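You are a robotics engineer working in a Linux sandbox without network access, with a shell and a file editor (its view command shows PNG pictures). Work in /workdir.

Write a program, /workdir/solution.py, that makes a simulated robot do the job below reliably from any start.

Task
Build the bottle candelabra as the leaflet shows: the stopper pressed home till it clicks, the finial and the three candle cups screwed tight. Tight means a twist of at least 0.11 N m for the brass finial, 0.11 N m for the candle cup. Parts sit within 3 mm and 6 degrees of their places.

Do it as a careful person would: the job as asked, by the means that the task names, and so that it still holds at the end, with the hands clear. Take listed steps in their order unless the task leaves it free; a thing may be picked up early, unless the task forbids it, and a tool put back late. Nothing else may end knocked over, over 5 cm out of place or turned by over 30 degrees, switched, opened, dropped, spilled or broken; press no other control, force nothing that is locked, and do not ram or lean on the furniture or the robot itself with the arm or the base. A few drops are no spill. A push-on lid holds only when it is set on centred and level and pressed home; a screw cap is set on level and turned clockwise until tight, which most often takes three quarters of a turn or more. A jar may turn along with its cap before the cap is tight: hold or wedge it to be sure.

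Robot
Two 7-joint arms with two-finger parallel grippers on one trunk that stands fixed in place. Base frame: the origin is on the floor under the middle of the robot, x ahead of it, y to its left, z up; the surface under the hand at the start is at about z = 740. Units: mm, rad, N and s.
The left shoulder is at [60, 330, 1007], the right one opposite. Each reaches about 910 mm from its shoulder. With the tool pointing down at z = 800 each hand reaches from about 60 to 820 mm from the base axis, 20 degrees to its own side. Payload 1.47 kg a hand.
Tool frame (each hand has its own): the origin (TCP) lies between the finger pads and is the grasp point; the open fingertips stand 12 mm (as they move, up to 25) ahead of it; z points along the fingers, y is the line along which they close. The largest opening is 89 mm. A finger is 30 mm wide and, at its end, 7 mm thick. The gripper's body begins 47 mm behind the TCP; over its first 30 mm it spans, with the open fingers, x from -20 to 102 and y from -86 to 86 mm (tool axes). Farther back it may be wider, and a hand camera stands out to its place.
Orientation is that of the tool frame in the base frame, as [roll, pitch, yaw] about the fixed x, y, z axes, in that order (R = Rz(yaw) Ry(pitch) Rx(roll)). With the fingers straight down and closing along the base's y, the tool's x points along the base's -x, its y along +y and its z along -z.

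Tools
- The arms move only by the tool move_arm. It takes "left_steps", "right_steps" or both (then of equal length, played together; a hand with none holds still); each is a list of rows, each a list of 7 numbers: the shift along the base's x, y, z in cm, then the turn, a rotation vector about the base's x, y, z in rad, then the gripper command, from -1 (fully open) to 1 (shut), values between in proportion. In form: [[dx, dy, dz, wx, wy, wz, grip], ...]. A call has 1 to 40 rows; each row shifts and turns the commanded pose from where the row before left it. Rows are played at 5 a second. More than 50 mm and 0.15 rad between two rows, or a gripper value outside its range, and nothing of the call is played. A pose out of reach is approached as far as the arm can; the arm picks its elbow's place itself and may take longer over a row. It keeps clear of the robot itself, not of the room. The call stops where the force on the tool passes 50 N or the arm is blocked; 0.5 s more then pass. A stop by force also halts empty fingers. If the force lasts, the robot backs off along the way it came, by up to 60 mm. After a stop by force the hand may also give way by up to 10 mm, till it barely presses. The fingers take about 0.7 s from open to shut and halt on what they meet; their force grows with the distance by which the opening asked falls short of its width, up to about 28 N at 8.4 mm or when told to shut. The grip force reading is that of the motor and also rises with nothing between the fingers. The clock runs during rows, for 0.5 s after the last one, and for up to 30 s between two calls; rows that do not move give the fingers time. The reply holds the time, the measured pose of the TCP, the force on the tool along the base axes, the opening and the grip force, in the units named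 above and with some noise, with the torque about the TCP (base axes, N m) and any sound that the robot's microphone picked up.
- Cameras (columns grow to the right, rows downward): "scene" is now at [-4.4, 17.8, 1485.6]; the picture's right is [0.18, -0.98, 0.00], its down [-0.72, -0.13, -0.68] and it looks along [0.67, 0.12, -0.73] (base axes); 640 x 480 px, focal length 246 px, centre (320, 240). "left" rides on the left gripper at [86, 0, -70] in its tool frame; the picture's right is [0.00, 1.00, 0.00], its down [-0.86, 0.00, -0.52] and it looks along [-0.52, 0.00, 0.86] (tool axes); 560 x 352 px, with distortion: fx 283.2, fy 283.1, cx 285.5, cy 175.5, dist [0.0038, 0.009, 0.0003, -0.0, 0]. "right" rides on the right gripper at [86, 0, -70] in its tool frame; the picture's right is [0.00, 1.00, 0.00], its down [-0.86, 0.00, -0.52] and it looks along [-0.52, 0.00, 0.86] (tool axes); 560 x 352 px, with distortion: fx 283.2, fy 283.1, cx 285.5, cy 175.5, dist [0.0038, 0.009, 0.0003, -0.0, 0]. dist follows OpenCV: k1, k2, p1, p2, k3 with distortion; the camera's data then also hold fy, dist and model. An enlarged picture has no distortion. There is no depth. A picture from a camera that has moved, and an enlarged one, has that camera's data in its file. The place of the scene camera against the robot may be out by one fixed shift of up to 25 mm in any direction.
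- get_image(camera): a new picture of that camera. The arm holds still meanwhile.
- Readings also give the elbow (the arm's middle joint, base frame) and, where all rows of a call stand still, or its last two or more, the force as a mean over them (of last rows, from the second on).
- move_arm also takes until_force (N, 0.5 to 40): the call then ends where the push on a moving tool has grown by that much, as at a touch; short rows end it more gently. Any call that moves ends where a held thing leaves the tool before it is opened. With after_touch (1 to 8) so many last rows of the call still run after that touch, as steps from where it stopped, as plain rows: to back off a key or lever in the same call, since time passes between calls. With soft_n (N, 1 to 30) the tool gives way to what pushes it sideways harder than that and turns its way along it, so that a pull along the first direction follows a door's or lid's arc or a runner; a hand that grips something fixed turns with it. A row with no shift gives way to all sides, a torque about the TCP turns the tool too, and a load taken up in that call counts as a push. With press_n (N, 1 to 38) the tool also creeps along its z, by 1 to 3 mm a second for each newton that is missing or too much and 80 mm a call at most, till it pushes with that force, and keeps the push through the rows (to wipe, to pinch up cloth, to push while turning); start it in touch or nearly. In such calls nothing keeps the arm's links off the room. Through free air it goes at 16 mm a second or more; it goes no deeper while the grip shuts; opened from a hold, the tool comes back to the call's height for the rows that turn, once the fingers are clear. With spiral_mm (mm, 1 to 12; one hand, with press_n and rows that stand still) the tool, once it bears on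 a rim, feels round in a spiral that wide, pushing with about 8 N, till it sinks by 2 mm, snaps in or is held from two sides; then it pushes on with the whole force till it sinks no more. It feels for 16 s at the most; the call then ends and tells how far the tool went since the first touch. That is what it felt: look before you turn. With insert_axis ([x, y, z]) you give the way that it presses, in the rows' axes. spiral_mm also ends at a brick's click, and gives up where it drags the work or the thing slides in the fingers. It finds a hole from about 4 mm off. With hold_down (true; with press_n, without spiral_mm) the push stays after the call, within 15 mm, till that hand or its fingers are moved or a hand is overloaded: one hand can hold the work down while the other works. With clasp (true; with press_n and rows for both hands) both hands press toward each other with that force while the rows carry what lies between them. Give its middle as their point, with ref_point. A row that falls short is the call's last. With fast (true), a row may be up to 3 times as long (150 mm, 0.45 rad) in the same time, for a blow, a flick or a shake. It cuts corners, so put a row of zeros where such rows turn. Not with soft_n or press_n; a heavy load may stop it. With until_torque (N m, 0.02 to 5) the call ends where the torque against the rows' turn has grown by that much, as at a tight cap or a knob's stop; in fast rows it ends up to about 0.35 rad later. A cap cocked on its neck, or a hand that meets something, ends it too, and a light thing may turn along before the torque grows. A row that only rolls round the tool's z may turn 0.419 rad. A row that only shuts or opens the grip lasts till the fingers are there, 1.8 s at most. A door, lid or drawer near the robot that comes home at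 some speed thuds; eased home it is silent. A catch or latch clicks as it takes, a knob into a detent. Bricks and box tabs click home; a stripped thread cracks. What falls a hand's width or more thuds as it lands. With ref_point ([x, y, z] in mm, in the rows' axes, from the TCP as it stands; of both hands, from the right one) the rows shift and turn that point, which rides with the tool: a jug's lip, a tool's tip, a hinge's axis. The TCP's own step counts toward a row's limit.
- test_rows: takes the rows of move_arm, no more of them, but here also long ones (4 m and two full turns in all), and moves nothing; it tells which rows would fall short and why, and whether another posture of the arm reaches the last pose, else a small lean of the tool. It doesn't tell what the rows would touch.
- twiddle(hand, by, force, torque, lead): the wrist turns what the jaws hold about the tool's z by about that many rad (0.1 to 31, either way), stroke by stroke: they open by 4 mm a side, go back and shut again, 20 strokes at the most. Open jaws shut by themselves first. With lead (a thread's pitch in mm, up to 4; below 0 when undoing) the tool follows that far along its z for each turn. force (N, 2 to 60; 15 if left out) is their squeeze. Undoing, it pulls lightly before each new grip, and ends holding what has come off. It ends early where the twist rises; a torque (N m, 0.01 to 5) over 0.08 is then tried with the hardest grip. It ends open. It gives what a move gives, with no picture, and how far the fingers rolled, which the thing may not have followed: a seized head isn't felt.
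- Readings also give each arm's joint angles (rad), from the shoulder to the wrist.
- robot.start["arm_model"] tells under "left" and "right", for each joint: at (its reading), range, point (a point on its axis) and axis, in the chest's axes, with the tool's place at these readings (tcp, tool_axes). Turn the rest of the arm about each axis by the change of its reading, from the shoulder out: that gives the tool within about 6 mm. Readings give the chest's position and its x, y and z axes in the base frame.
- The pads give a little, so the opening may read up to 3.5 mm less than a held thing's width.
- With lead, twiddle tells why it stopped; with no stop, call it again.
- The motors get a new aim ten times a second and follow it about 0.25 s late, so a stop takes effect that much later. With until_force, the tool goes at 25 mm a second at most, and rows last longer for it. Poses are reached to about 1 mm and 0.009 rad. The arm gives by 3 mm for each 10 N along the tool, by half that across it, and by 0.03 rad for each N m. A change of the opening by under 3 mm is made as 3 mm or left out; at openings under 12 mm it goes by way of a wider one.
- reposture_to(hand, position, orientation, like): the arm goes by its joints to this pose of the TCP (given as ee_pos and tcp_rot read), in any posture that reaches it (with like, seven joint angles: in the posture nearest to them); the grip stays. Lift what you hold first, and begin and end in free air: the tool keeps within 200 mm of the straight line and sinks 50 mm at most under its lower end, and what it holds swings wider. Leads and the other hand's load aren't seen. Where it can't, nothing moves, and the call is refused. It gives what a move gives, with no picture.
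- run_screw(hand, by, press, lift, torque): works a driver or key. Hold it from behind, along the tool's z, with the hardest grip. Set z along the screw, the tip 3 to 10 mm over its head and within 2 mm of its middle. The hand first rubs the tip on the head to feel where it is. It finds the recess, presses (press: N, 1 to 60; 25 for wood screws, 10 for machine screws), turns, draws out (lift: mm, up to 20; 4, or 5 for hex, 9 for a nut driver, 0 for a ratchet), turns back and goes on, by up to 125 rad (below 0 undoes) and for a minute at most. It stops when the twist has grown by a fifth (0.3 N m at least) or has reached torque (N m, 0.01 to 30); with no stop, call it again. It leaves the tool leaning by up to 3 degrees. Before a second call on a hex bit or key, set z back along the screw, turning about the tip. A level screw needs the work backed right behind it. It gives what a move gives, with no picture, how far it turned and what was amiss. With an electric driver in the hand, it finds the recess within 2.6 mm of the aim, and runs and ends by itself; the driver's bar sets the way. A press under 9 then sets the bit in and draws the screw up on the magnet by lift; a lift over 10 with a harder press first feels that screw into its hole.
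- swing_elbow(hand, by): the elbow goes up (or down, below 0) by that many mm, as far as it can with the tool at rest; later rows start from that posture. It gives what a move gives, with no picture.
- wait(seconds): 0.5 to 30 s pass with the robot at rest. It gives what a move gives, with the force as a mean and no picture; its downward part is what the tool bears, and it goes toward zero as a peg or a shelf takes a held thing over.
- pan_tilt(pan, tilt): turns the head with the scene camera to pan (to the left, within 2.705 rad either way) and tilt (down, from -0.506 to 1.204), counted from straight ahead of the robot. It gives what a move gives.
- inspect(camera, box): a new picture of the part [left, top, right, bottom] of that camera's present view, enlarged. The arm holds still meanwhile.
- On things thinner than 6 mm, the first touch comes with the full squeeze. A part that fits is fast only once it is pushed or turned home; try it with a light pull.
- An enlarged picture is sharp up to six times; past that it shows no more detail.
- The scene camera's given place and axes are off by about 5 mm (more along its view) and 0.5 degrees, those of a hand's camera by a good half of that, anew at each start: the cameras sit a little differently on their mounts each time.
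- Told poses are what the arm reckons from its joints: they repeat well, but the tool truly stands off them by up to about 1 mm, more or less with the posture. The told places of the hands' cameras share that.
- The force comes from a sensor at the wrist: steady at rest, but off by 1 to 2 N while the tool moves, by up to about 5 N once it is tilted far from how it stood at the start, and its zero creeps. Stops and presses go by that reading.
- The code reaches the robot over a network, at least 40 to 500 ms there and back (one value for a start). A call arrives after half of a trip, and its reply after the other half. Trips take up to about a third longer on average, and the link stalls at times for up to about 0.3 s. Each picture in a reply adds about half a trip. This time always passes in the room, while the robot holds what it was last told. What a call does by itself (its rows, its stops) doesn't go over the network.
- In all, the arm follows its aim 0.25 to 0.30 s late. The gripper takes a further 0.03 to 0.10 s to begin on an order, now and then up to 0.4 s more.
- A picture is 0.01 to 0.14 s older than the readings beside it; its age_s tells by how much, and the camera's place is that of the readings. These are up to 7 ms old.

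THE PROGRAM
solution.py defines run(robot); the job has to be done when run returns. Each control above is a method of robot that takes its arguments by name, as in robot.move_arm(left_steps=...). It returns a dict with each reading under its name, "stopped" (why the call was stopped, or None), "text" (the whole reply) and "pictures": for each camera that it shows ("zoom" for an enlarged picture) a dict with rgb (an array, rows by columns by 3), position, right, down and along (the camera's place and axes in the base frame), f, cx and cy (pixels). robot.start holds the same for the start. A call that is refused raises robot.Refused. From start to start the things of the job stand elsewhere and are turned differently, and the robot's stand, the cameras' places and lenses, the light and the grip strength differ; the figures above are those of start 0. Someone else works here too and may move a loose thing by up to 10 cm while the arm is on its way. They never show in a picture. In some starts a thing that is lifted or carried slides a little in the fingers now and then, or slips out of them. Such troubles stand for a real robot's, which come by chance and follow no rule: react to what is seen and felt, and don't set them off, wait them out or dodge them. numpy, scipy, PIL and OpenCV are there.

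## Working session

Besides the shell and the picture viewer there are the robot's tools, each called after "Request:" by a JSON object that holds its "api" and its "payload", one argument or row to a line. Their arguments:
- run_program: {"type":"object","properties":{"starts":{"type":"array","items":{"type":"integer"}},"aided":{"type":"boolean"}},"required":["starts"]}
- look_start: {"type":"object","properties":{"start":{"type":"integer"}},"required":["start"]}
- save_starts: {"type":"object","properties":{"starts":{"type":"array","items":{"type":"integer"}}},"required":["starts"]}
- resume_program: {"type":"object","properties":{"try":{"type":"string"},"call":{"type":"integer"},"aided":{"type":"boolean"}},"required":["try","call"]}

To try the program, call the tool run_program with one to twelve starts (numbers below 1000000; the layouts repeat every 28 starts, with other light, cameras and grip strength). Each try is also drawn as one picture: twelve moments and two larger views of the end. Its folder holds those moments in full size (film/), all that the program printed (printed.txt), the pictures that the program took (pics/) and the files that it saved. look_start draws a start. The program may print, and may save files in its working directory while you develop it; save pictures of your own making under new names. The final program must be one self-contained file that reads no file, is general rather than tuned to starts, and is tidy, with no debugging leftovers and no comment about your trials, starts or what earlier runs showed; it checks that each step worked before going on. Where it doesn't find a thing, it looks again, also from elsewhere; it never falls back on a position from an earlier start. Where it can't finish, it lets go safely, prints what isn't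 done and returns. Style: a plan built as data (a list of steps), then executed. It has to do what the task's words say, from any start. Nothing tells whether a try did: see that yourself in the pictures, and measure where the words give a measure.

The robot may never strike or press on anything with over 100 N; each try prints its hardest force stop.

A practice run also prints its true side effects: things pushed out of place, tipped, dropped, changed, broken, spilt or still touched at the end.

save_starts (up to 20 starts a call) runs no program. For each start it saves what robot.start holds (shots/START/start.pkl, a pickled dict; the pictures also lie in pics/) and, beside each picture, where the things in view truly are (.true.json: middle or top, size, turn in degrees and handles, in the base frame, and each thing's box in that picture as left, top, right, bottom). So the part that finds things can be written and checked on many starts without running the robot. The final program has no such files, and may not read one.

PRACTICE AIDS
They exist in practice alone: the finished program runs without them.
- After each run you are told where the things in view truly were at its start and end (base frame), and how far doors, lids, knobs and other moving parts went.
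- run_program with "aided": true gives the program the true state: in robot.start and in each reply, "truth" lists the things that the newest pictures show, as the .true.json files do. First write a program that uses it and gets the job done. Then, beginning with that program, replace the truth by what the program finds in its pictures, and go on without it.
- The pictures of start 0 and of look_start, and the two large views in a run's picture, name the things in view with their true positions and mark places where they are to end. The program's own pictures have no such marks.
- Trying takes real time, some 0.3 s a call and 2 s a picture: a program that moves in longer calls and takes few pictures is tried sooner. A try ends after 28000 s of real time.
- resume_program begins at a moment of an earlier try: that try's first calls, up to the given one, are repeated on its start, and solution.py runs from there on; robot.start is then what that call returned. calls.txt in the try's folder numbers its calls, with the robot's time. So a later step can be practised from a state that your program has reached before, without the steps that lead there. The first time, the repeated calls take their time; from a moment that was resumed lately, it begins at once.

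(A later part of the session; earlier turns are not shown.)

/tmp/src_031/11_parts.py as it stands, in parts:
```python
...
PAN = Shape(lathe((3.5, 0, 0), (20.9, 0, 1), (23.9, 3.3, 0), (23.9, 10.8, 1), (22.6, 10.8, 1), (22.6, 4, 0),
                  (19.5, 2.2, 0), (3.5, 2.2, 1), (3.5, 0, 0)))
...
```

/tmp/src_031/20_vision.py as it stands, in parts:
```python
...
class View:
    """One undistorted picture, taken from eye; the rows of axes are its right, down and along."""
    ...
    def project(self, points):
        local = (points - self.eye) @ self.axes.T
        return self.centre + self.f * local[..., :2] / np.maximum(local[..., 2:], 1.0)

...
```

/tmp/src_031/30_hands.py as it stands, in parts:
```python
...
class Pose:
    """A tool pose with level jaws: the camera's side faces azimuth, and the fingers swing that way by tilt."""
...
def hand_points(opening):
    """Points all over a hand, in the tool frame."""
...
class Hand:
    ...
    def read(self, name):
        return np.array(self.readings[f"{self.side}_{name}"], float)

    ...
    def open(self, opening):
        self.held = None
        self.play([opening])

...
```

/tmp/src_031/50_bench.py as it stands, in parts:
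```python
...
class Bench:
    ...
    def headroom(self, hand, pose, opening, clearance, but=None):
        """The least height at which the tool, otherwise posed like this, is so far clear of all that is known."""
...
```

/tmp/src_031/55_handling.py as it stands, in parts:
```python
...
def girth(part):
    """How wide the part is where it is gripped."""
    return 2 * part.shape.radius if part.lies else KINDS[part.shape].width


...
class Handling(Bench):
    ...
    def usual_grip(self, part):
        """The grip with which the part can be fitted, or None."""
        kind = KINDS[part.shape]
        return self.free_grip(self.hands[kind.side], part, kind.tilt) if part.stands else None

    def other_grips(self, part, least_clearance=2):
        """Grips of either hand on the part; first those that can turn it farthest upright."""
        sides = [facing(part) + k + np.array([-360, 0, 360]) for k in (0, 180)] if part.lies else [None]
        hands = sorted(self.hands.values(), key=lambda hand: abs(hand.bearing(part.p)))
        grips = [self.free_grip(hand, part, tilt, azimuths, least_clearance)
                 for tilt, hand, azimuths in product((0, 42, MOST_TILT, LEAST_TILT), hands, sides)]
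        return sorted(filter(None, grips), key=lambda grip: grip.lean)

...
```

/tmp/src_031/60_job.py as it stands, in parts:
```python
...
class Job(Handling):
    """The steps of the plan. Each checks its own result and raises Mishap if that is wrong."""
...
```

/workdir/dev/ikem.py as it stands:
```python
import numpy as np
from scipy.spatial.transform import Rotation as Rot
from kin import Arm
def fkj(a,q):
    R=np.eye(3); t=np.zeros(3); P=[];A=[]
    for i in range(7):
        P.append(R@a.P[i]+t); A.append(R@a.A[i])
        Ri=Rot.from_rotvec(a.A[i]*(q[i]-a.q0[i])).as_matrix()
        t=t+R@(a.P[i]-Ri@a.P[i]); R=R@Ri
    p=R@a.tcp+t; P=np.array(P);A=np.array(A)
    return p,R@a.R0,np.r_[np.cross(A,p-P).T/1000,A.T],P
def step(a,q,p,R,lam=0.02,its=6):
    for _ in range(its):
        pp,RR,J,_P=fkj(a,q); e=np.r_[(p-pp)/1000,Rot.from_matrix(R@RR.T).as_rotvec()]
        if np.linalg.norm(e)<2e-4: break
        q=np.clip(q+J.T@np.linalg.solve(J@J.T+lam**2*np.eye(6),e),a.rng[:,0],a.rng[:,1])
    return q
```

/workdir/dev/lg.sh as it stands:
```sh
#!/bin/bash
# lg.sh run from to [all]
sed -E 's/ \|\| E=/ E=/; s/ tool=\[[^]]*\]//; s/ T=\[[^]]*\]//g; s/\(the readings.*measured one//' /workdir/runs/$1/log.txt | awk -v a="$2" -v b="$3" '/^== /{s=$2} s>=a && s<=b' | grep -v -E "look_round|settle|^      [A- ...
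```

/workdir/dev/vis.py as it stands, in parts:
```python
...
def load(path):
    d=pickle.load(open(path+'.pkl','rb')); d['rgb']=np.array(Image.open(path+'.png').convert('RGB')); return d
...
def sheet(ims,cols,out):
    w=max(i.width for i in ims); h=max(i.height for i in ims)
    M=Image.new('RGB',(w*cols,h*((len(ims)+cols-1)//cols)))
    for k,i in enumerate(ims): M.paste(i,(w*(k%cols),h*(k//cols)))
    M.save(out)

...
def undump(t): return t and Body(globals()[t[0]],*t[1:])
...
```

```bash
cd /workdir && W=230 dev/lg.sh 031_start3 9 11 | tail -n 70
```

```text
#209 [473] _play r2 p=[752.3 66.5 999.9] e=[-0.6 -0.8 0.1] az=29.8/30 t=41.9 F=[-0.5 -0.4 -0.2] w=46.7   | true [756 69] z[969 980] yaw -20.0 tilt 0
#210 [474] _play r1 p=[752.2 66.2 991.2] e=[-0.7 -1.1 -0.1] az=29.8/30 t=42.0 F=[-0.4 -0.3 -0.1] w=46.7   | true [756 69] z[961 972] yaw -20.0 tilt 0
#211 [475] _play r1 p=[752.9 67.6 991.2] e=[-0.0 0.3 -0.1] az=29.8/30 t=41.7 F=[-0.2 -0.2 -0.3] w=46.7   | true [757 70] z[960 972] yaw -20.0 tilt 1
#212 [476] _play r1 p=[752.9 67.6 991.5] e=[-0.0 0.3 0.2] az=29.8/30 t=41.8 F=[-0.4 -0.1 -0.2] w=46.7   | true [757 70] z[961 972] yaw -20.0 tilt 1
#213 [477] _play r1 p=[752.8 67.5 991.4] e=[-0.1 0.2 0.1] az=29.8/30 t=42.4 F=[-0.3 -0.3 -0.2] w=46.7   | true [757 70] z[961 972] yaw -20.0 tilt 0
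#214 [479] _play r9 p=[753.4 67.7 979.8] e=[0.5 0.4 1.0] az=29.8/30 t=41.8 F=[0.1 -0.2 0.9] w=46.7   | true [757 70] z[949 960] yaw -20.0 tilt 1
#215 [480] _play r1 p=[753.2 67.6 978.8] e=[0.3 0.3 0.0] az=29.8/30 t=41.8 F=[-0.3 0.0 -0.1] w=70.7  
   L35 set_on PAN m=0.99 p=[757.4 69.8 949.3] d=[-0.2 -0.3 -0.2] lean=0.7 yaw=-19.9 | true [757 70] z[949 960] yaw -20.0 tilt 0
== 10 set pan 2 on its stud (call 216, t 480)
#217 [487] _play r18 p=[571.7 -223.1 828.3] e=[0.3 0.6 0.3] az=11.4/12 t=41.8 F=[-0.3 -0.6 0.0] w=70.7  
   L36 pick_up PAN m=0.99 p=[575.2 -221.2 749.4] d=[-0.3 1.7 1.1] lean=0.3 yaw=0.0 | true [575 -221] z[749 760] yaw 0.0 tilt 0
#219 [488] _play r1 p=[571.9 -222.1 829.4] e=[0.7 -0.1 0.3] az=11.3/12 t=41.8 F=[-0.4 -0.4 0.0] w=71.1  
#220 [488] _play r1 p=[570.5 -222.4 829.4] e=[-0.7 -0.4 0.3] az=12.0/12 t=41.9 F=[-0.2 -0.3 0.2] w=70.7  
#221 [489] _play r1 p=[571.6 -222.0 829.7] e=[0.4 0.0 0.6] az=12.0/12 t=42.2 F=[-0.1 -0.6 0.4] w=71.1  
#222 [490] _play r1 p=[571.2 -221.1 827.9] e=[0.0 0.9 -1.2] az=11.4/12 t=41.8 F=[-0.6 -0.6 0.2] w=70.7  
#223 [493] _play r10 p=[571.2 -223.1 779.4] e=[0.0 -1.1 0.3] az=11.9/12 t=42.1 F=[-0.4 -0.1 0.2] w=70.7  
   L37 pick_up PAN m=1.00 p=[575.2 -221.2 749.2] d=[-0.1 0.0 -0.2] lean=0.1 yaw=0.0 | true [575 -221] z[749 760] yaw 0.0 tilt 0
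#225 [495] _play r1 p=[571.3 -223.0 779.8] e=[0.1 -1.0 0.7] az=11.9/12 t=42.2 F=[-0.4 -0.2 0.4] w=47.9  
#226 [500] _play r18 p=[621.0 108.5 1000.4] e=[-0.6 -0.1 -0.0] az=38.2/38 t=42.4 F=[-0.2 -0.3 0.0] w=47.9   | true [625 111] z[969 981] yaw 26.0 tilt 1
   L38 line_up PAN m=0.96 p=[624.6 111.2 969.9] d=[0.8 -0.6 0.1] lean=0.4 yaw=26.3 | true [625 111] z[969 981] yaw 26.0 tilt 1
   L39 line_up STUD m=0.84 p=[649.2 131.8 920.5] d=[-0.4 0.1 -0.3] lean=0.4 yaw=0.1 | true [649 131] z[920 958] yaw -90.0 tilt 0
#229 [502] _play r2 p=[645.9 128.2 1000.2] e=[0.2 -1.1 0.2] az=38.0/38 t=42.4 F=[0.1 -0.2 0.0] w=47.9   | true [649 131] z[969 981] yaw 26.0 tilt 1
#230 [503] _play r1 p=[645.4 128.5 991.5] e=[-0.3 -0.8 -0.0] az=38.1/38 t=42.3 F=[-0.2 -0.3 -0.3] w=47.9   | true [649 131] z[960 972] yaw 26.0 tilt 1
#231 [504] _play r1 p=[646.3 129.5 991.5] e=[0.6 0.2 -0.0] az=38.1/38 t=42.3 F=[-0.3 -0.5 -0.1] w=47.9   | true [650 132] z[960 972] yaw 26.0 tilt 1
#232 [504] _play r1 p=[645.1 129.5 991.5] e=[-0.6 0.2 -0.0] az=38.0/38 t=42.4 F=[-0.2 -0.4 -0.2] w=47.9   | true [649 132] z[960 972] yaw 26.0 tilt 1
#233 [505] _play r1 p=[645.2 129.6 991.4] e=[-0.5 0.3 -0.1] az=38.2/38 t=42.4 F=[-0.1 -0.3 -0.3] w=47.9   | true [649 132] z[960 972] yaw 26.0 tilt 1
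#234 [508] _play r9 p=[646.2 129.2 979.8] e=[0.5 -0.1 0.8] az=38.1/38 t=42.1 F=[0.1 -0.1 0.2] w=47.9   | true [649 132] z[949 960] yaw 26.0 tilt 0
#235 [509] _play r1 p=[646.4 129.0 979.4] e=[0.7 -0.3 0.4] az=38.1/38 t=42.0 F=[-0.1 -0.3 0.1] w=70.7  
   L40 set_on PAN m=0.98 p=[649.7 131.8 949.2] d=[0.1 -0.1 -0.1] lean=0.0 yaw=26.2 | true [649 132] z[949 960] yaw 26.0 tilt 0
== 11 set pan 3 on its stud (call 236, t 509)
#237 [526] _play r26 p=[646.8 -24.9 909.6] e=[14.3 -0.5 85.3] az=103.3/103 t=3.1 F=[-2.3 -1.9 4.9] w=58.9 row 25 (right hand): the force on the tool passed its limit at 56 N (the readin stops so far: 1, the hardest at 56 N 
   MISHAP the right hand did not get there: stopped in row 25 (right hand): the force on the tool passed its limit at 56 N 
#238 [530] _play r18 p=[677.8 -400.9 958.0] e=[-2.2 -0.9 -2.0] az=0.3/0 t=24.6 F=[-0.2 -0.5 0.0] w=58.9  stops so far: 1, the hardest at 56 N 
#239 [532] swing_elbow right p=[678.0 -401.0 958.7]
#241 [537] _play r15 p=[657.1 14.6 1089.4] e=[0.0 0.2 -0.4] az=62.4/63 t=42.3 F=[0.0 -0.1 -0.5] w=88.9  stops so far: 1, the hardest at 56 N 
   L41 look_over BRACKET m=0.88 p=[686.3 69.6 920.6] d=[0.6 0.2 -0.2] lean=0.0 yaw=0.4 | true [686 70] z[920 958] yaw -90.0 tilt 0
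#243 [546] _play r13 p=[680.2 -399.7 960.1] e=[0.2 0.3 0.1] az=-0.4/0 t=25.3 F=[-0.2 -0.4 -0.2] w=88.9  stops so far: 1, the hardest at 56 N 
#245 [548] _play l1 p=[679.8 469.8 959.6] e=[0.2 0.4 0.0] az=0.1/0 t=24.8 F=[0.3 -0.4 -0.3] w=88.9  stops so far: 1, the hardest at 56 N 
#250 [554] _play r1 p=[680.2 -400.1 960.0] e=[0.0 0.0 -0.1] az=0.1/0 t=24.8 F=[-0.7 -0.5 -0.2] w=88.9  stops so far: 1, the hardest at 56 N 
#255 [592] _play r12 p=[600.3 -78.6 833.7] e=[0.5 -1.2 0.1] az=58.0/58 t=42.1 F=[0.0 -0.2 -0.4] w=88.9  stops so far: 1, the hardest at 56 N 
#256 [594] swing_elbow right p=[600.4 -79.1 833.6]
   L42 look_over PAN m=0.96 p=[632.6 -24.3 749.7] d=[-0.0 0.5 1.0] lean=0.4 yaw=0.1 | true [632 -24] z[749 760] yaw -9.0 tilt 0
   SURVEY (S12) cpu 44
#258 [606] _play r11 p=[679.5 -400.1 959.7] e=[-0.5 -0.1 -0.3] az=-0.2/0 t=25.0 F=[-0.2 -0.7 -0.3] w=88.9  stops so far: 1, the hardest at 56 N 
#260 [615] _play l28 p=[639.2 -46.6 907.2] e=[6.6 -22.3 82.9] az=-76.8/-77 t=2.5 F=[0.0 0.0 2.5] w=59.3 row 28 (left hand): the force on the tool passed its limit at 54 N (the reading stops so far: 2, the hardest at 56 N 
   MISHAP the left hand did not get there: stopped in row 28 (left hand): the force on the tool passed its limit at 54 N 
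#261 [621] _play l24 p=[676.1 471.4 942.7] e=[-3.9 1.4 -17.3] az=-0.7/0 t=24.2 F=[0.6 -0.4 -0.2] w=58.9  stops so far: 2, the hardest at 56 N 
#263 [626] _play r16 p=[624.6 66.9 1089.7] e=[0.3 0.1 -0.1] az=2.4/3 t=42.2 F=[-0.5 -0.5 -0.1] w=88.9  stops so far: 2, the hardest at 56 N 
   L43 look_over BRACKET m=0.18 FAIL p=[687.4 66.8 921.3] d=[1.1 -2.7 0.5] lean=0.0 yaw=110.7 | true [770 397] z[690 877] yaw -37.0 tilt 85
#265 [632] _play r6 p=[634.4 36.0 1089.6] e=[0.4 -0.2 -0.2] az=32.6/33 t=42.1 F=[-0.4 -0.2 0.2] w=88.9  stops so far: 2, the hardest at 56 N 
   L44 look_over BRACKET m=0.13 FAIL p=[686.3 68.9 920.3] d=[0.1 -0.7 -0.5] lean=0.0 yaw=0.6 | true [770 397] z[690 877] yaw -37.0 tilt 85
#267 [640] _play r14 p=[679.7 -400.3 959.9] e=[-0.3 -0.3 -0.1] az=-0.1/0 t=25.2 F=[-0.1 -0.5 -0.2] w=88.9  stops so far: 2, the hardest at 56 N 
#269 [642] _play l1 p=[679.5 469.5 959.5] e=[0.1 -0.1 0.1] az=-0.2/-0 t=24.9 F=[0.4 -0.3 -0.3] w=88.9  stops so far: 2, the hardest at 56 N 
#274 [647] _play r1 p=[679.7 -400.2 960.0] e=[-0.1 -0.2 0.0] az=-0.0/-0 t=25.2 F=[-0.3 -0.4 -0.1] w=88.9  stops so far: 2, the hardest at 56 N 
#279 [686] _play r14 p=[570.8 -25.2 832.7] e=[-0.0 -1.9 -0.8] az=-1.7/-2 t=42.2 F=[0.0 -0.5 0.1] w=88.9  stops so far: 2, the hardest at 56 N 
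   L45 look_over PAN m=0.95 p=[631.9 -23.7 749.3] d=[-0.9 1.8 0.5] lean=0.3 yaw=0.1 | true [632 -24] z[749 760] yaw -9.0 tilt 0
   SURVEY (S16) cpu 39
      CANDLE m=1.00 p=[725.8 -212.6 748.7] lean=0 yaw=-0 | true [725 -210] z[749 819] yaw 0.0 tilt 0
#281 [700] _play r14 p=[628.5 -27.4 827.9] e=[0.2 -1.7 -0.5] az=28.5/28 t=42.1 F=[0.1 -0.4 -0.1] w=58.9  stops so far: 2, the hardest at 56 N 
   L46 pick_up PAN m=1.00 p=[632.3 -23.6 749.5] d=[0.3 0.1 0.8] lean=0.2 yaw=0.1 | true [632 -24] z[749 760] yaw -9.0 tilt 0
#283 [701] _play r1 p=[628.4 -27.4 828.8] e=[-0.2 -1.8 -0.4] az=28.5/28 t=42.1 F=[-0.3 -0.3 0.0] w=58.9  stops so far: 2, the hardest at 56 N 
#284 [702] _play r1 p=[629.2 -25.2 828.8] e=[0.6 0.4 -0.4] az=28.0/28 t=42.1 F=[-0.1 -0.2 0.0] w=58.9  stops so far: 2, the hardest at 56 N 
#285 [702] _play r1 p=[628.1 -25.7 829.7] e=[-0.5 -0.1 0.5] az=28.0/28 t=42.1 F=[-0.1 -0.2 0.0] w=58.9  stops so far: 2, the hardest at 56 N 
#286 [703] _play r1 p=[628.3 -26.0 828.7] e=[-0.3 -0.4 -0.5] az=28.6/28 t=41.6 F=[-0.2 -0.4 0.0] w=58.9  stops so far: 2, the hardest at 56 N 
#287 [706] _play r10 p=[628.8 -24.8 793.3] e=[0.2 0.8 14.1] az=28.5/28 t=42.4 F=[-0.2 -0.6 0.2] w=58.9 row 10 (right hand): the force on the tool changed by as much as was asked; the stops so far: 2, the hardest at 56 N 
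#288 [707] _play r6 p=[629.7 -25.0 792.1] e=[1.1 0.6 12.9] az=28.0/28 t=42.1 F=[0.1 -0.3 0.0] w=58.9 row 5 (right hand): the force on the tool changed by as much as was asked; the  stops so far: 2, the hardest at 56 N 
   MISHAP something is in the way to the pan
   STEP FAILED
#289 [713] _play r22 p=[679.0 -400.2 959.8] e=[-1.0 -0.2 -0.2] az=-0.2/0 t=24.7 F=[-0.3 -0.6 0.1] w=58.9  stops so far: 2, the hardest at 56 N 
#290 [714] swing_elbow right p=[679.1 -400.4 960.0]
```

```bash
cd /workdir && cat dev/harness.py; cat dev/vis.py; cat dev/mock2.py
```

```text
# ================================================================ DEV HARNESS
import pickle as _pk, os as _os, time as _time, traceback as _tb, json as _json
np.set_printoptions(precision=1, suppress=True, linewidth=250)
_real_run = run
_D = dict(n=0, looks=0, truth=[], t=0.0, job=None)
_NAMES = {v: k for k, v in dict(FOOT=FOOT, BOTTLE=BOTTLE, STOPPER=STOPPER, BRACKET=BRACKET, FINIAL=FINIAL, PAN=PAN, CUP=CUP, CANDLE=CANDLE, STUD=STUD).items()}
_TN = dict(FOOT='foot', BOTTLE='banded bottle', STOPPER='stopper', BRACKET='bracket', FINIAL='finial', PAN='drip pan', CUP='cup', CANDLE='red candle', STUD='bracket')
DEV = dict(stop_after=None, resume=None, save=True)
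def _log(*a):
    with open('log.txt', 'a') as f: print(*a, file=f)
def _f(v, d=1): return '[' + ' '.join(f'{x:.{d}f}' for x in v) + ']'
def _dump(b): return b and (_NAMES.get(b.shape), b.p, b.R, b.match)
def _undump(t): return t and Body(globals()[t[0]], *t[1:])
def _true(body):
    nm = _NAMES.get(body.shape); c = [x for x in _D['truth'] if _TN[nm] in x['name']]
    if not c: return ''
    x = min(c, key=lambda x: np.linalg.norm(np.array(x['centre']) - body.middle)); p = np.array(x['centre'], float)
    if nm in ('BRACKET', 'STUD'):
        p = p - 18 * heading(x['yaw'] + 90)
        if nm == 'STUD': p = min((p + ARM * heading(x['yaw'] + 90 + 120 * k) for k in range(3)), key=lambda q: np.linalg.norm(q - body.middle))
    return f" | true {_f(p[:2], 0)} z{_f(x['foot_top_z'], 0)} yaw {x.get('yaw')} tilt {x.get('tilt')}"
class _Proxy:
    def __init__(s, r): s.r = r; s.start = r.start; s.Refused = r.Refused
    def __getattr__(s, name):
        def call(**k):
            try: r = getattr(s.r, name)(**k)
            except s.r.Refused as e: _log('REFUSED', name, e, str(k)[:600]); raise
            _D['n'] += 1; _D['t'] = r.get('time', _D['t']); _D['last'] = r
            if r.get('truth'): _D['truth'] = r['truth']
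            if name in ('reposture_to', 'swing_elbow'):
                h = k['hand']; _log(f"#{_D['n']} [{_D['t']:.0f}] {name} {h} p={_f(r[h+'_ee_pos'])} E={_f(r[h+'_elbow'],0)} q={_f(r[h+'_joint angles'],2)}", r['stopped'], *[l[:120] for l in r['text'].split('\n') if not l.startswith(('left', 'right', 'chest', 'head', 'time', 'stopped'))])
            if name == 'move_arm':
                h = 'left' if 'left_steps' in k else 'right'; hand = _D['job'].hands[h]; rows = k[h + '_steps']
                p = np.array(r[h + '_ee_pos']); R = Rotation.from_euler('xyz', r[h + '_tcp_rot']).as_matrix()
                extra = [l[:120] for l in r['text'].split('\n') if not l.startswith(('left', 'right', 'chest', 'head', 'time', 'stopped'))]
                who = [f.name for f in _tb.extract_stack()[:-1] if f.name not in ('play', 'move', 'call', 'lift', 'open', 'wrapped')][-1]
                _log(f"#{_D['n']} [{_D['t']:.0f}] {who} {h[0]}{len(rows)} p={_f(p)} e={_f(p - hand.aim.p)} az={np.degrees(np.arctan2(R[0,1],-R[1,1])):.1f}/{hand.aim.azimuth:.0f} t={np.degrees(np.arctan2(R[2,0],-R[2,2])):.1f}",
                     f"F={_f(r[h+'_ft_force'])} T={_f(r[h+'_torque'],2)} w={r[h+'_width']}", (r['stopped'] or '')[11:90], *extra, _true(hand.held.out_of(p, R)) if hand.held else '', f"|| E={_f(r[h+'_elbow'],0)} q={_f(r[h+'_joint angles'],2)}")
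            return r
        return call
_locate0 = Bench.locate
def _locate(s, hand, guess, slack, reach=4.0, variants=()):
    global SEEN
    least = SEEN; SEEN = -1; b = _locate0(s, hand, guess, slack, reach, variants); SEEN = least; _D['looks'] += 1; k = _D['looks']
    who = _tb.extract_stack()[-2].name; tool = b.within(*hand.frame)
    _log(f"   L{k} {who} {_NAMES[b.shape]} m={b.match:.2f}{' FAIL' * (b.match < least)} p={_f(b.p)} d={_f(b.p - guess.p)} lean={b.lean:.1f} yaw={b.yaw:.1f} tool={_f(tool.p)}{_true(b)}")
    if DEV['save']:
        pic = hand.readings['pictures']['zoom']; _os.makedirs('L', exist_ok=True)
        cv2.imwrite(f'L/{k}.png', np.asarray(pic['rgb'])[..., ::-1])
        _pk.dump(dict(f=pic['f'], cx=pic['cx'], cy=pic['cy'], frame=hand.frame, width=hand.width, camera=hand.camera, side=hand.side, who=who, guess=_dump(guess), fit=_dump(b), slack=slack, reach=reach,
                      others=[_dump(o) for o in s.bodies(but=guess) if not (guess.shape is STUD and o.shape is BRACKET)] + ([_dump(hand.load)] if hand.held and hand.held.shape is not guess.shape else []), truth=_D['truth']), open(f'L/{k}.pkl', 'wb'))
    return b if b.match >= least else None
Bench.locate = _locate
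_view0 = Hand.view
def _view(s, box, with_fingers=True):
    v = _view0(s, box, with_fingers)
    if any(box is b for b in LOOKOUT_BOXES):
        k = _D['S'] = _D.get('S', 0) + 1; pic = s.readings['pictures']['zoom']; _os.makedirs('L', exist_ok=True)
        if s.robot.start.get('truth') and box is LOOKOUT_BOXES[-1] and k <= 4: s.robot.get_image(camera=s.side)
        cv2.imwrite(f'L/S{k}.png', np.asarray(pic['rgb'])[..., ::-1])
        _pk.dump(dict(f=pic['f'], cx=pic['cx'], cy=pic['cy'], frame=s.frame, width=s.width, camera=s.camera, side=s.side, truth=_D['truth'], built=[_dump(_D['job'].body(n)) for n in _D['job'].built], names=list(_D['job'].built)), open(f'L/S{k}.pkl', 'wb'))
    return v
Hand.view = _view
_survey0 = Bench.survey
def _survey(s):
    t = _time.process_time(); _survey0(s)
    _log(f"   SURVEY (S{_D.get('S')}) cpu {_time.process_time() - t:.0f}")
    for b in s.loose: _log(f"      {_NAMES[b.shape]} m={b.match:.2f} p={_f(b.p)} lean={b.lean:.0f} yaw={b.yaw:.0f}{_true(b)}")
Bench.survey = _survey
PLAN[1] = (PLAN[1][0], _survey)
_mi = Mishap.__init__
def _mishap(s, *a): _log('   MISHAP', *a); _mi(s, *a)
Mishap.__init__ = _mishap
def _state(job):
    return dict(loose=[_dump(b) for b in job.loose], built=list(job.built), anchors={k: _dump(b) for k, b in job.anchors.items()}, steadier=job.steadier and job.steadier.side, homes=[_dump(b) for b in job.homes], stale=job.stale, begun=set(job.begun),
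                hands={k: dict(camera=h.camera, opening=h.opening, held=_dump(h.held), aim=(h.aim.p, h.aim.azimuth, h.aim.tilt), sent=h.sent) for k, h in job.hands.items()}, n=_D['n'])
def _restore(job, st):
    job.loose = [_undump(t) for t in st['loose']]; job.built = st['built']; job.anchors = {k: _undump(t) for k, t in st['anchors'].items()}; job.steadier = job.hands.get(st['steadier']); job.homes = [_undump(t) for t in st['homes']]; job.stale = st["stale"]; job.begun = st.get("begun", set(st["built"]) - {"foot"}); _D['n'] = st['n']
    for k, h in job.hands.items():
        x = st['hands'][k]; h.camera, h.opening, h.held, h.aim, h.sent = x['camera'], x['opening'], _undump(x['held']), Pose(*x['aim']), x['sent']
_carry0 = carry_out
def carry_out(job, words, *rest):
    _D['job'] = job; k = [s[0] for s in PLAN].index(words)
    if DEV['resume']:
        path, first = DEV['resume']
        if k < first: return True
        if k == first: _restore(job, _pk.load(open(f'{path}/L/state{k}.pkl', 'rb')))
    _os.makedirs('L', exist_ok=True); _pk.dump(_state(job), open(f'L/state{k}.pkl', 'wb'))
    _log(f"== {k} {words} (call {_D['n']}, t {_D['t']:.0f})")
    if DEV.get('hook'): DEV['hook'](job, k)
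    ok = _carry0(job, words, *rest)
    if k == DEV['stop_after']: raise SystemExit
    return ok
def run(robot):
    open('log.txt', 'w').close()
    try: _real_run(_Proxy(robot))
    except SystemExit: pass
    except Exception: _log(_tb.format_exc()); print(_tb.format_exc()[-600:])
import sys,pickle,glob,os,numpy as np,cv2
from PIL import Image,ImageDraw
np.set_printoptions(precision=2,suppress=True,linewidth=200)
def build(parts=None):
    fs=sorted(glob.glob('/workdir/src/*.py'))
    return ''.join(open(f).read() for f in fs if parts is None or int(os.path.basename(f)[:2])<parts)
exec(compile(build(),'src','exec'),globals())
def load(path):
    d=pickle.load(open(path+'.pkl','rb')); d['rgb']=np.array(Image.open(path+'.png').convert('RGB')); return d
def draw(view,bodies,fixed=(),S=1,crop=None,reach=2):
    I=Image.fromarray(view.rgb.astype(np.uint8)).resize((int(view.rgb.shape[1]*S),int(view.rgb.shape[0]*S)),Image.BICUBIC); D=ImageDraw.Draw(I); allp=[]
    for b in bodies:
        own,n=view.lines(b,[o for o in (*bodies,*fixed) if o is not b])
        if not len(own): continue
        px=view.project(b.p+own@b.R.T); off,cl=view.edge_offsets(px,n,reach); allp.append(px)
        for p,o,c in zip((px+.5)*S-.5,off,cl):
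            D.rectangle([p[0]-.3,p[1]-.3,p[0]+.3,p[1]+.3],fill=(0,255,255) if abs(o)<1 and c>.4 else (255,0,255))
    if crop and allp:
        a=np.concatenate(allp)*S; c=(a.min(0)+a.max(0))/2; I=I.crop((int(c[0]-crop[0]/2),int(c[1]-crop[1]/2),int(c[0]+crop[0]/2),int(c[1]+crop[1]/2)))
    return I
def sheet(ims,cols,out):
    w=max(i.width for i in ims); h=max(i.height for i in ims)
    M=Image.new('RGB',(w*cols,h*((len(ims)+cols-1)//cols)))
    for k,i in enumerate(ims): M.paste(i,(w*(k%cols),h*(k//cols)))
    M.save(out)

from scipy.spatial.transform import Rotation as Rot
NAMES={'bottle':'BOTTLE','stopper':'STOPPER','bracket':'BRACKET','finial':'FINIAL','drip pan':'PAN','cup':'CUP','red candle':'CANDLE','foot':'FOOT'}
def true_bodies(d,name):
    out=[]
    for x in d.get('truth') or []:
        if name in x['name']:
            sh=globals()[NAMES[name]]; c=np.array(x['centre']); z=x['foot_top_z'][0]; R=np.eye(3)
            if name=='bracket': a=x['yaw']+90; c=c-18*heading(a); R=turn(UP,a); z+=1
            b=Body(sh,np.array([c[0],c[1],z]),R); b.tilt=x.get('tilt'); out.append(b)
    return out
def tcp(d,h):
    s=d['state']; return np.array(s[h+'_ee_pos']),Rot.from_euler('xyz',s[h+'_tcp_rot']).as_matrix(),s[h+'_width']
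COL=dict(FOOT=IRON,BRACKET=IRON,STOPPER=BRASS,FINIAL=BRASS,CUP=BRASS,CANDLE=((-15,.5,.1),(14,1,1)),PAN=((-180,0,.3),(180,.7,1)),BOTTLE=((-180,.3,0),(180,1,1)))
NOMOUNT=(np.zeros(3),np.eye(3))
NOMINAL=(np.array([86.,0,-70]),np.array([[0,1,0],[-.856,0,-.517],[-.517,0,.856]])/np.array([[1],[np.hypot(.856,.517)],[np.hypot(.856,.517)]]))
def hview(d,h,cam=NOMINAL,fingers=True):
    p,R,w=tcp(d,h); return View(d,p+R@cam[0],cam[1]@R.T,finger_blocks(p,R,w) if fingers else ())
def calib(d,h,cam=NOMINAL):
    p,R,w=tcp(d,h); v=hview(d,h,cam,False); b=best_fit(v,Body(fingertips(w),p,R),(3,3,.3,.3),start=5)
    return ((v.eye-b.p)@b.R,v.axes@b.R),b.match

def undump(t): return t and Body(globals()[t[0]],*t[1:])
NAME={globals()[k]:k for k in 'FOOT BOTTLE STOPPER BRACKET FINIAL PAN CUP CANDLE STUD'.split()}
def lview(run,k):
    d=load(f'/workdir/runs/{run}/L/{k}'); p,R=d['frame']; c=d['camera']
    return d,View(d,p+R@c[0],c[1]@R.T,finger_blocks(p,R,d['width']))
def show(run,ks,out='/tmp/m.png',cols=3,S=1):
    ims=[]
    for k in ks:
        r,k=k if isinstance(k,tuple) else (run,k)
        d,v=lview(r,k); I=draw(v,[undump(d['fit'])],[undump(o) for o in d['others']],S=S) if 'fit' in d else draw(v,[],S=S)
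        ImageDraw.Draw(I).text((4,4),f"{r} {k} {d.get('who','')} {d['fit'][3]:.2f}" if 'fit' in d else f'{r} {k}',fill=(255,255,0)); ims.append(I)
    sheet(ims,cols,out)
def bench():
    b=Bench.__new__(Bench); b.loose,b.homes,b.built,b.anchors,b.steadier=[],[],[],{},None; return b
"""Dry run with the arm's real kinematics, perfect fits, a crude contact model, and random troubles."""
import pickle,sys,os,types,traceback,numpy as np
sys.path.insert(0,'/workdir/dev')
from ikem import *
import kin
os.makedirs('/tmp/mock',exist_ok=True); os.chdir('/tmp/mock')
m=types.ModuleType('sol'); sys.modules['sol']=m; G=m.__dict__
import glob
exec(compile(''.join(open(f).read() for f in sorted(glob.glob('/workdir/src/*.py')))+os.environ.get('X',''),'sol.py','exec'),G)
globals().update({k:v for k,v in G.items() if not k.startswith('__') and k not in('run','step')})
VERB=int(os.environ.get('V',0)); TROUBLE=float(os.environ.get('T',0))
def f_(v,d=2): return ' '.join(f'{x:.{d}f}' for x in v)
class M:
    class Refused(Exception): pass
    def __init__(s,seed):
        s.rng=np.random.default_rng(seed); s.start=pickle.load(open(f'/workdir/shots/{seed%30}/start.pkl','rb')); s.st=dict(s.start); s.turned=0; s.n=0
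        s.arm={h:kin.Arm(s.start['arm_model'][h]) for h in('left','right')}; s.q={h:np.array(s.start[h+'_joint angles']) for h in s.arm}
        s.cmd={}; s.notes=[]; s.stat=dict(elbow=0,repost=0,dev=0,q1=0,near=1e9,low=1e9)
        for h in s.arm: s.cmd[h]=s.report(h)
    def report(s,h):
        p,R,J,P=fkj(s.arm[h],s.q[h]); s.st[h+'_ee_pos']=p; s.st[h+'_tcp_rot']=Rot.from_matrix(R).as_euler('xyz'); s.st[h+'_joint angles']=s.q[h]; s.st[h+'_elbow']=P[3]
        if h=='right' and P[3][1]<-500 and P[3][1]<s.stat['elbow']-15: s.note(f'ELBOW {f_(P[3],0)} q {f_(s.q[h])} at {f_(p,0)}')
        if h=='right': s.stat['elbow']=min(s.stat['elbow'],P[3][1])
        s.stat['low']=min(s.stat['low'],P[3][2]); s.stat['q1']=max(s.stat['q1'],abs(s.q[h][0]))
        return p,R
    def note(s,t):
        names=[f.name for f in traceback.extract_stack() if f.filename=='sol.py' and f.name not in('play','call','move','run','carry_out','lift','approach')]
        s.notes.append(f"#{s.n} {'/'.join(names)} {t}"); VERB and print(s.notes[-1])
    def move_arm(s,**k):
        s.n+=1; s.st=dict(s.st,stopped=None,text=''); names=[f.name for f in traceback.extract_stack()]
        for h in('left','right'):
            rows=k.get(h+'_steps') or []; assert len(rows)<=40; short=0
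            for r in rows:
                assert np.linalg.norm(r[:3])<=5.0001 and np.linalg.norm(r[3:6])<=.15 and abs(r[6])<=1,r
                for _ in range(2):
                    p,R=s.cmd[h]; s.cmd[h]=p+5*np.array(r[:3]),Rot.from_rotvec(np.array(r[3:6])/2).as_matrix()@R
                    s.q[h]=step(s.arm[h],s.q[h],*s.cmd[h])
                p,R=s.report(h); short=max(short,np.linalg.norm(p-s.cmd[h][0]),300*Rot.from_matrix(R@s.cmd[h][1].T).magnitude())
                if s.n==int(os.environ.get('N',-1)): print(f_(r,3),'|',f_(s.cmd[h][0],0),'|',f_(p,0),'|',f_(s.q[h]))
                f=[f for f in traceback.walk_stack(sys._getframe()) if 'kind' in f[0].f_locals or f[0].f_code.co_name in('steady','pick_up')]
                w=58 if f and f[0][0].f_code.co_name=='steady' else girth(f[0][0].f_locals['part']) if f and f[0][0].f_code.co_name=='pick_up' else f[0][0].f_locals['kind'].width if f else 20
                s.st[h+'_width']=(1-r[6])*44.5 if r[6]<1 else w; s.st['time']+=.2 if any(r[:6]) else .5
                if 'screw_tight' in names and r[6]==1 and r[5]<0: s.turned-=np.degrees(r[5])
            if not rows: continue
            lim=[i+1 for i in range(7) if min(s.q[h][i]-s.arm[h].rng[i,0],s.arm[h].rng[i,1]-s.q[h][i])<.02]
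            if short>3 or lim: s.note(f'SHORT {h} {short:.0f} lim {lim} q {f_(s.q[h])} at {f_(p,0)}')
            if VERB>1 and 'travel' in names: print(f"  #{s.n} {h[0]}{len(rows)} {f_(p,0)} az {JOB[0].hands[h].aim.azimuth:.0f} E {f_(s.st[h+'_elbow'],0)} q {f_(s.q[h])}")
            if 'set_on' in names: s.turned=0
            s.st[h+'_ft_force']=[0,0,-3 if 'thread_catches' in names and rows[0][2]>0.05 else 3 if 'thread_catches' in names else 0]
            tight=s.turned>(2000 if h=='left' else 1400) and 'screw_tight' in names and rows[-1][6]==1 and rows[-1][5]<0
            s.st[h+'_torque']=[0,0,.25*tight]
            if tight and k.get('until_torque'): s.st['stopped']='torque'; s.cmd[h]=p,R
            if 'press_home' in names: s.st['text']='heard: snap'
            hand=JOB[0].hands[h]
            if hand.held and 'travel' in names and s.rng.random()<TROUBLE*.3:
                shape=hand.held.shape; poses=resting_poses(shape,True); s.st[h+'_width']=0
                for _ in range(200):
                    b=poses[s.rng.integers(len(poses))] if s.rng.random()<.6 else poses[0]
                    b=b.shifted(np.r_[np.clip(p[:2]+s.rng.normal(0,70,2),(500,-270),(790,400)),0])
                    if all(distance(b,o)>b.shape.radius+o.shape.radius+25 for o in WORLD): break
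                WORLD.append(b); s.note(f'drop {KINDS[shape].name} to {f_(b.p,0)} lean {b.lean:.0f}')
        s.st['time']+=.8
        return s.st
    def reposture_to(s,hand,position,orientation,like):
        s.n+=1; s.st=dict(s.st,stopped=None); a=s.arm[hand]; goal=np.array(position),Rot.from_euler('xyz',orientation).as_matrix()
        q=step(a,np.array(like),*goal,lam=.05,its=200); p0=s.st[hand+'_ee_pos']; d=goal[0]-p0; dev=0; low=2000
        for t in np.linspace(0,1,20):
            p=a.fk(s.q[hand]+t*(q-s.q[hand]))[0]; dev=max(dev,np.linalg.norm(p-p0-d*np.clip((p-p0)@d/max(d@d,1),0,1))); low=min(low,p[2])
        if VERB>1 or dev>60 and s.n>6: s.note(f'reposture {hand} dev {dev:.0f} low {low:.0f} from {f_(s.q[hand])} to {f_(q)}')
        s.stat['repost']+=1; s.q[hand]=q; s.cmd[hand]=s.report(hand); s.st['time']+=3.5; return s.st
    def swing_elbow(s,hand,by):
        s.n+=1; s.st=dict(s.st,stopped=None); a=s.arm[hand]; q=s.q[hand]; goal=fkj(a,q)[:2]
        for _ in range(300):
            _,_,J,P=fkj(a,q); n=np.linalg.svd(J)[2][-1]*.03
            c=max((step(a,np.clip(q+k*n,a.rng[:,0],a.rng[:,1]),*goal) for k in(1,-1)),key=lambda c:fkj(a,c)[3][3,2]*np.sign(by))
            if (fkj(a,c)[3][3,2]-P[3,2])*np.sign(by)<.05 or (np.minimum(c-a.rng[:,0],a.rng[:,1]-c)<.05).any(): break
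            q=c
        if VERB>1: print(f'     swing {f_(s.q[hand])} to {f_(q)}')
        s.stat['swing']=s.stat.get('swing',0)+1; s.q[hand]=q; s.report(hand); s.st['time']+=2; return s.st
    def get_image(s,camera): return dict(s.st,pictures=s.start['pictures'])
    def inspect(s,camera,box):
        assert 0<=box[0]<box[2]<=560.001 and 0<=box[1]<box[3]<=352.001,box
        return dict(s.st,pictures={'zoom':dict(s.start['pictures'][camera],rgb=np.zeros((8,8,3)))})
Z=748.6; WORLD=[]; JOB=[None]
home={FOOT:[(685,70,Z)],BOTTLE:[(710,210,Z)],STOPPER:[(575,205,751)],FINIAL:[(570,135,Z)],BRACKET:[(645,315,757)],
 PAN:[(575,y,Z) for y in(-65,-143,-221)],CUP:[(647,y,Z) for y in(-75,-145,-215)],CANDLE:[(725,y,Z) for y in(-80,-145,-210)]}
Bench.sightings=lambda s,views,shape,fallen=False:[replace(b,match=.9) for b in WORLD if b.shape is shape and (fallen or b.stands)]
G['best_fit']=G['fit']=lambda view,body,*a,**k:replace(body,match=.9)
_init=Job.__init__
def init(s,r): JOB[0]=s; _init(s,r)
Job.__init__=init
_pick=Handling.pick_up
def pick(s,grip):
    r=grip.hand.robot; b=min((b for b in WORLD if b.shape is grip.part.shape),key=lambda b:distance(b,grip.part))
    if b.shape in(PAN,CUP,FINIAL) and b.stands and r.rng.random()<TROUBLE:
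        s.park(s.other(grip.hand)); s.travel(grip.hand,grip.pose.shifted(50*UP))
        for _ in range(200):
            c=b.shifted(r.rng.uniform(30,100)*heading(r.rng.uniform(0,360)))
            if c.p[0]>540 and all(distance(c,o)>b.shape.radius+o.shape.radius+12 for o in WORLD if o is not b): WORLD.remove(b); WORLD.append(c); r.note(f'moved to {f_(c.p,0)}'); raise Mishap('moved')
    _pick(s,grip); WORLD.remove(b)
Handling.pick_up=pick
_put=Handling.put_down
def put(s,hand): _put(s,hand); WORLD.append(s.loose[-1])
Handling.put_down=put
_sits=Job.sits
Job.sits=lambda s,name,side:(was:=name in s.built,_sits(s,name,side),was or s.built.remove(name))[0] 
_strain=Hand.strain; _routes=Hand.routes; TRIED=[]
def strain(s,poses): v=_strain(s,poses); TRIED.append(v); return v
Hand.strain=strain
_travel=Bench.travel
def travel(s,hand,goal,*a,**k):
    s.release_bottle(hand); TRIED.clear(); st=hand.aim; q=hand.read('joint angles')
    try: _travel(s,hand,goal,*a,**k)
    finally:
        if len(TRIED)>1: hand.robot.note(f"DETOUR{' BAD' if min(TRIED)>1 else ''} {hand.side[0]} {f_(st.p,0)} {st.azimuth:.0f}/{st.tilt:.0f} > {f_(goal.p,0)} {goal.azimuth:.0f}/{goal.tilt:.0f} n={len(TRIED)} {TRIED[0]:.2f}>{min(TRIED):.2f}")
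Bench.travel=travel
G['print']=lambda *a:(VERB and print(*a),JOB[0].hands['left'].robot.notes.append(' '.join(a)))
_co=G['carry_out']
def co(job,words,*a): VERB>1 and print('==',words); return _co(job,words,*a)
G['carry_out']=co
for seed in map(int,sys.argv[1:]):
    WORLD[:]=[Body(sh,np.array(p,float)) for sh in home for p in home[sh]]
    r=M(seed); G['run'](r)
    print(seed,r.notes[-1][:60],'time',round(r.st['time']),'calls',r.n,{k:round(float(v),2) for k,v in r.stat.items() if k not in('dev','near')})
    if not VERB: [print('   ',n[:190]) for n in r.notes[:-1] if 'BAD' in n or 'SHORT' in n or 'ELBOW' in n or 'reposture' in n or n.startswith(('Trying','Going')) and 'moved' not in n and 'slipped' not in n]
```

```bash
cd /workdir && ls runs/031_start3 runs/031_start3/film | head -50; grep -n -E "^#(237|260) " runs/031_start3/log.txt | cut -c1-700; W=260 dev/lg.sh 031_start3 9 9 | grep -E "DROP|MISHAP|PAN" | head -20
```

```text
runs/031_start3:
L
calls.txt
film
film.png
log.txt
pics
printed.txt
solution.py

runs/031_start3/film:
00_0s.png
01_65s.png
02_118s.png
03_177s.png
04_271s.png
05_383s.png
06_686s.png
07_984s.png
08_1216s.png
09_1429s.png
10_1818s.png
11_2036s.png
263:#237 [526] _play r26 p=[646.8 -24.9 909.6] e=[14.3 -0.5 85.3] az=103.3/103 t=3.1 F=[-2.3 -1.9 4.9] T=[0.29 -0.17 0.11] w=58.9 row 25 (right hand): the force on the tool passed its limit at 56 N (the readin stops so far: 1, the hardest at 56 N  || E=[240 -211 1212] q=[0.64 0.64 -0.24 1.36 0.20 1.05 -1.44]
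291:#260 [615] _play l28 p=[639.2 -46.6 907.2] e=[6.6 -22.3 82.9] az=-76.8/-77 t=2.5 F=[0.0 0.0 2.5] T=[-0.04 0.00 0.00] w=59.3 row 28 (left hand): the force on the tool passed its limit at 54 N (the reading stops so far: 2, the hardest at 56 N  || E=[281 220 1174] q=[0.39 0.81 0.33 1.09 -0.30 1.19 -0.62]
   L25 pick_up PAN m=1.00 p=[575.5 -65.4 749.5] d=[0.1 0.8 0.7] lean=0.2 yaw=-0.0 | true [575 -65] z[749 760] yaw 0.0 tilt 0
   L26 pick_up PAN m=1.00 p=[575.3 -65.1 749.3] d=[-0.2 0.3 -0.2] lean=0.3 yaw=-0.0 | true [575 -65] z[749 760] yaw 0.0 tilt 0
   DROP after row 13 of 22 at [627.7 -25.4 998.0]
   MISHAP the part slipped out of the fingers
   L28 look_over PAN m=0.08 FAIL p=[758.0 69.2 948.8] d=[0.3 -0.3 -0.0] lean=0.0 yaw=0.1 | true [632 -24] z[749 760] yaw -9.0 tilt 0
   L29 look_over PAN m=0.08 FAIL p=[757.9 69.6 948.9] d=[0.3 0.1 0.1] lean=0.0 yaw=0.1 | true [632 -24] z[749 760] yaw -9.0 tilt 0
   L30 look_over PAN m=0.96 p=[632.6 -24.3 749.5] d=[-0.3 1.3 0.8] lean=0.4 yaw=0.1 | true [632 -24] z[749 760] yaw -9.0 tilt 0
      PAN m=1.00 p=[575.9 -144.7 749.0] lean=0 yaw=-0 | true [575 -143] z[749 760] yaw 0.0 tilt 0
   L31 pick_up PAN m=0.99 p=[575.3 -143.5 749.3] d=[-0.6 1.2 0.3] lean=0.3 yaw=-0.0 | true [575 -143] z[749 760] yaw 0.0 tilt 0
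   L32 pick_up PAN m=1.00 p=[575.4 -143.2 749.2] d=[0.1 0.3 -0.2] lean=0.3 yaw=-0.0 | true [575 -143] z[749 760] yaw 0.0 tilt 0
   L33 line_up PAN m=0.96 p=[729.0 53.8 969.9] d=[-0.1 0.2 -0.1] lean=0.4 yaw=-19.9 | true [729 54] z[969 981] yaw -20.0 tilt 0
   L35 set_on PAN m=0.99 p=[757.4 69.8 949.3] d=[-0.2 -0.3 -0.2] lean=0.7 yaw=-19.9 | true [757 70] z[949 960] yaw -20.0 tilt 0
```

```bash
cd /workdir && cat > /tmp/t1.py <<'E'
exec(open('/workdir/dev/vis.py').read())
import pickle
class R:
    class Refused(Exception): pass
    start=pickle.load(open('/workdir/shots/3/start.pkl','rb'))
def restore(run,k):
    job=Job(R); st=pickle.load(open(f'/workdir/runs/{run}/L/state{k}.pkl','rb'))
    job.loose=[undump(t) for t in st['loose']]; job.built=st['built']; job.anchors={k:undump(t) for k,t in st['anchors'].items()}; job.homes=[undump(t) for t in st['homes']]; job.stale=st['stale']; job.begun=st['begun']
    for s,h in job.hands.items():
        x=st['hands'][s]; h.camera,h.opening,h.held,h.aim,h.sent=x['camera'],x['opening'],undump(x['held']),Pose(*x['aim']),x['sent']
    return job
if __name__=='__main__':
  job=restore('031_start3',11)
  part=[b for b in job.loose if b.shape is PAN][0]; print(part.p, job.usual_grip(part))
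  for lc in (2,-4):
    for g in job.other_grips(part,lc): print(lc,g.hand.side,g.pose.p,g.pose.azimuth,g.pose.tilt,g.room,g.lean, job.headroom(g.hand,g.pose,girth(part)+g.room,2,part), job.headroom(g.hand,g.pose,girth(part)+g.room,10,part))
E
python3 /tmp/t1.py
```

```text
[632.57 -24.35 748.74] None
-4 right [632.55 -24.35 774.32] 103.09453840527198 0 12.0 0 935.4639999999999 987.764
-4 left [632.55 -24.35 774.32] -76.75245866214632 0 12.0 0 972.164 989.164
-4 right [631.34 -28.33 778.48] 73.09453840527198 42 12.0 0 840.0383920266559 860.0827429411153
-4 right [617.36 -27.89 773.92] 13.094538405271983 68.0 12.0 0 787.0159152385627 966.8030952617374
-4 left [616.96 -23.88 773.92] -1.7524586621463243 68.0 12.0 0 951.5247020033883 981.359881778436
-4 left [632.61 -24.25 778.8 ] -121.75245866214632 -33.0 12.0 0 782.1837204507071 794.3234979895493
```

```bash
cd /workdir && cat > /tmp/t2.py <<'E'
exec(open('/workdir/dev/vis.py').read())
ims=[]
for n in (0,3,7,12):
    s=pickle.load(open(f'/workdir/shots/{n}/start.pkl','rb')); pic=s['pictures']['scene']
    v=View(pic,np.array(pic['position']),np.array([pic['right'],pic['down'],pic['along']]))
    S=4; I=Image.fromarray(np.asarray(pic['rgb'])).resize((640*S,480*S),Image.BICUBIC); D=ImageDraw.Draw(I)
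    h='left'
    p=np.array(s[h+'_ee_pos']); R=Rot.from_euler('xyz',s[h+'_tcp_rot']).as_matrix()
    px=(v.project(p+hand_points(89)@R.T)+.5)*S
    for q in px: D.rectangle([q[0]-.5,q[1]-.5,q[0]+.5,q[1]+.5],fill=(255,0,255))
    c=px.mean(0); ims.append(I.crop((int(c[0]-300),int(c[1]-350),int(c[0]+300),int(c[1]+250))))
sheet(ims,2,'/tmp/m.png')
E
python3 /tmp/t2.py
```

```text
(no output)
```

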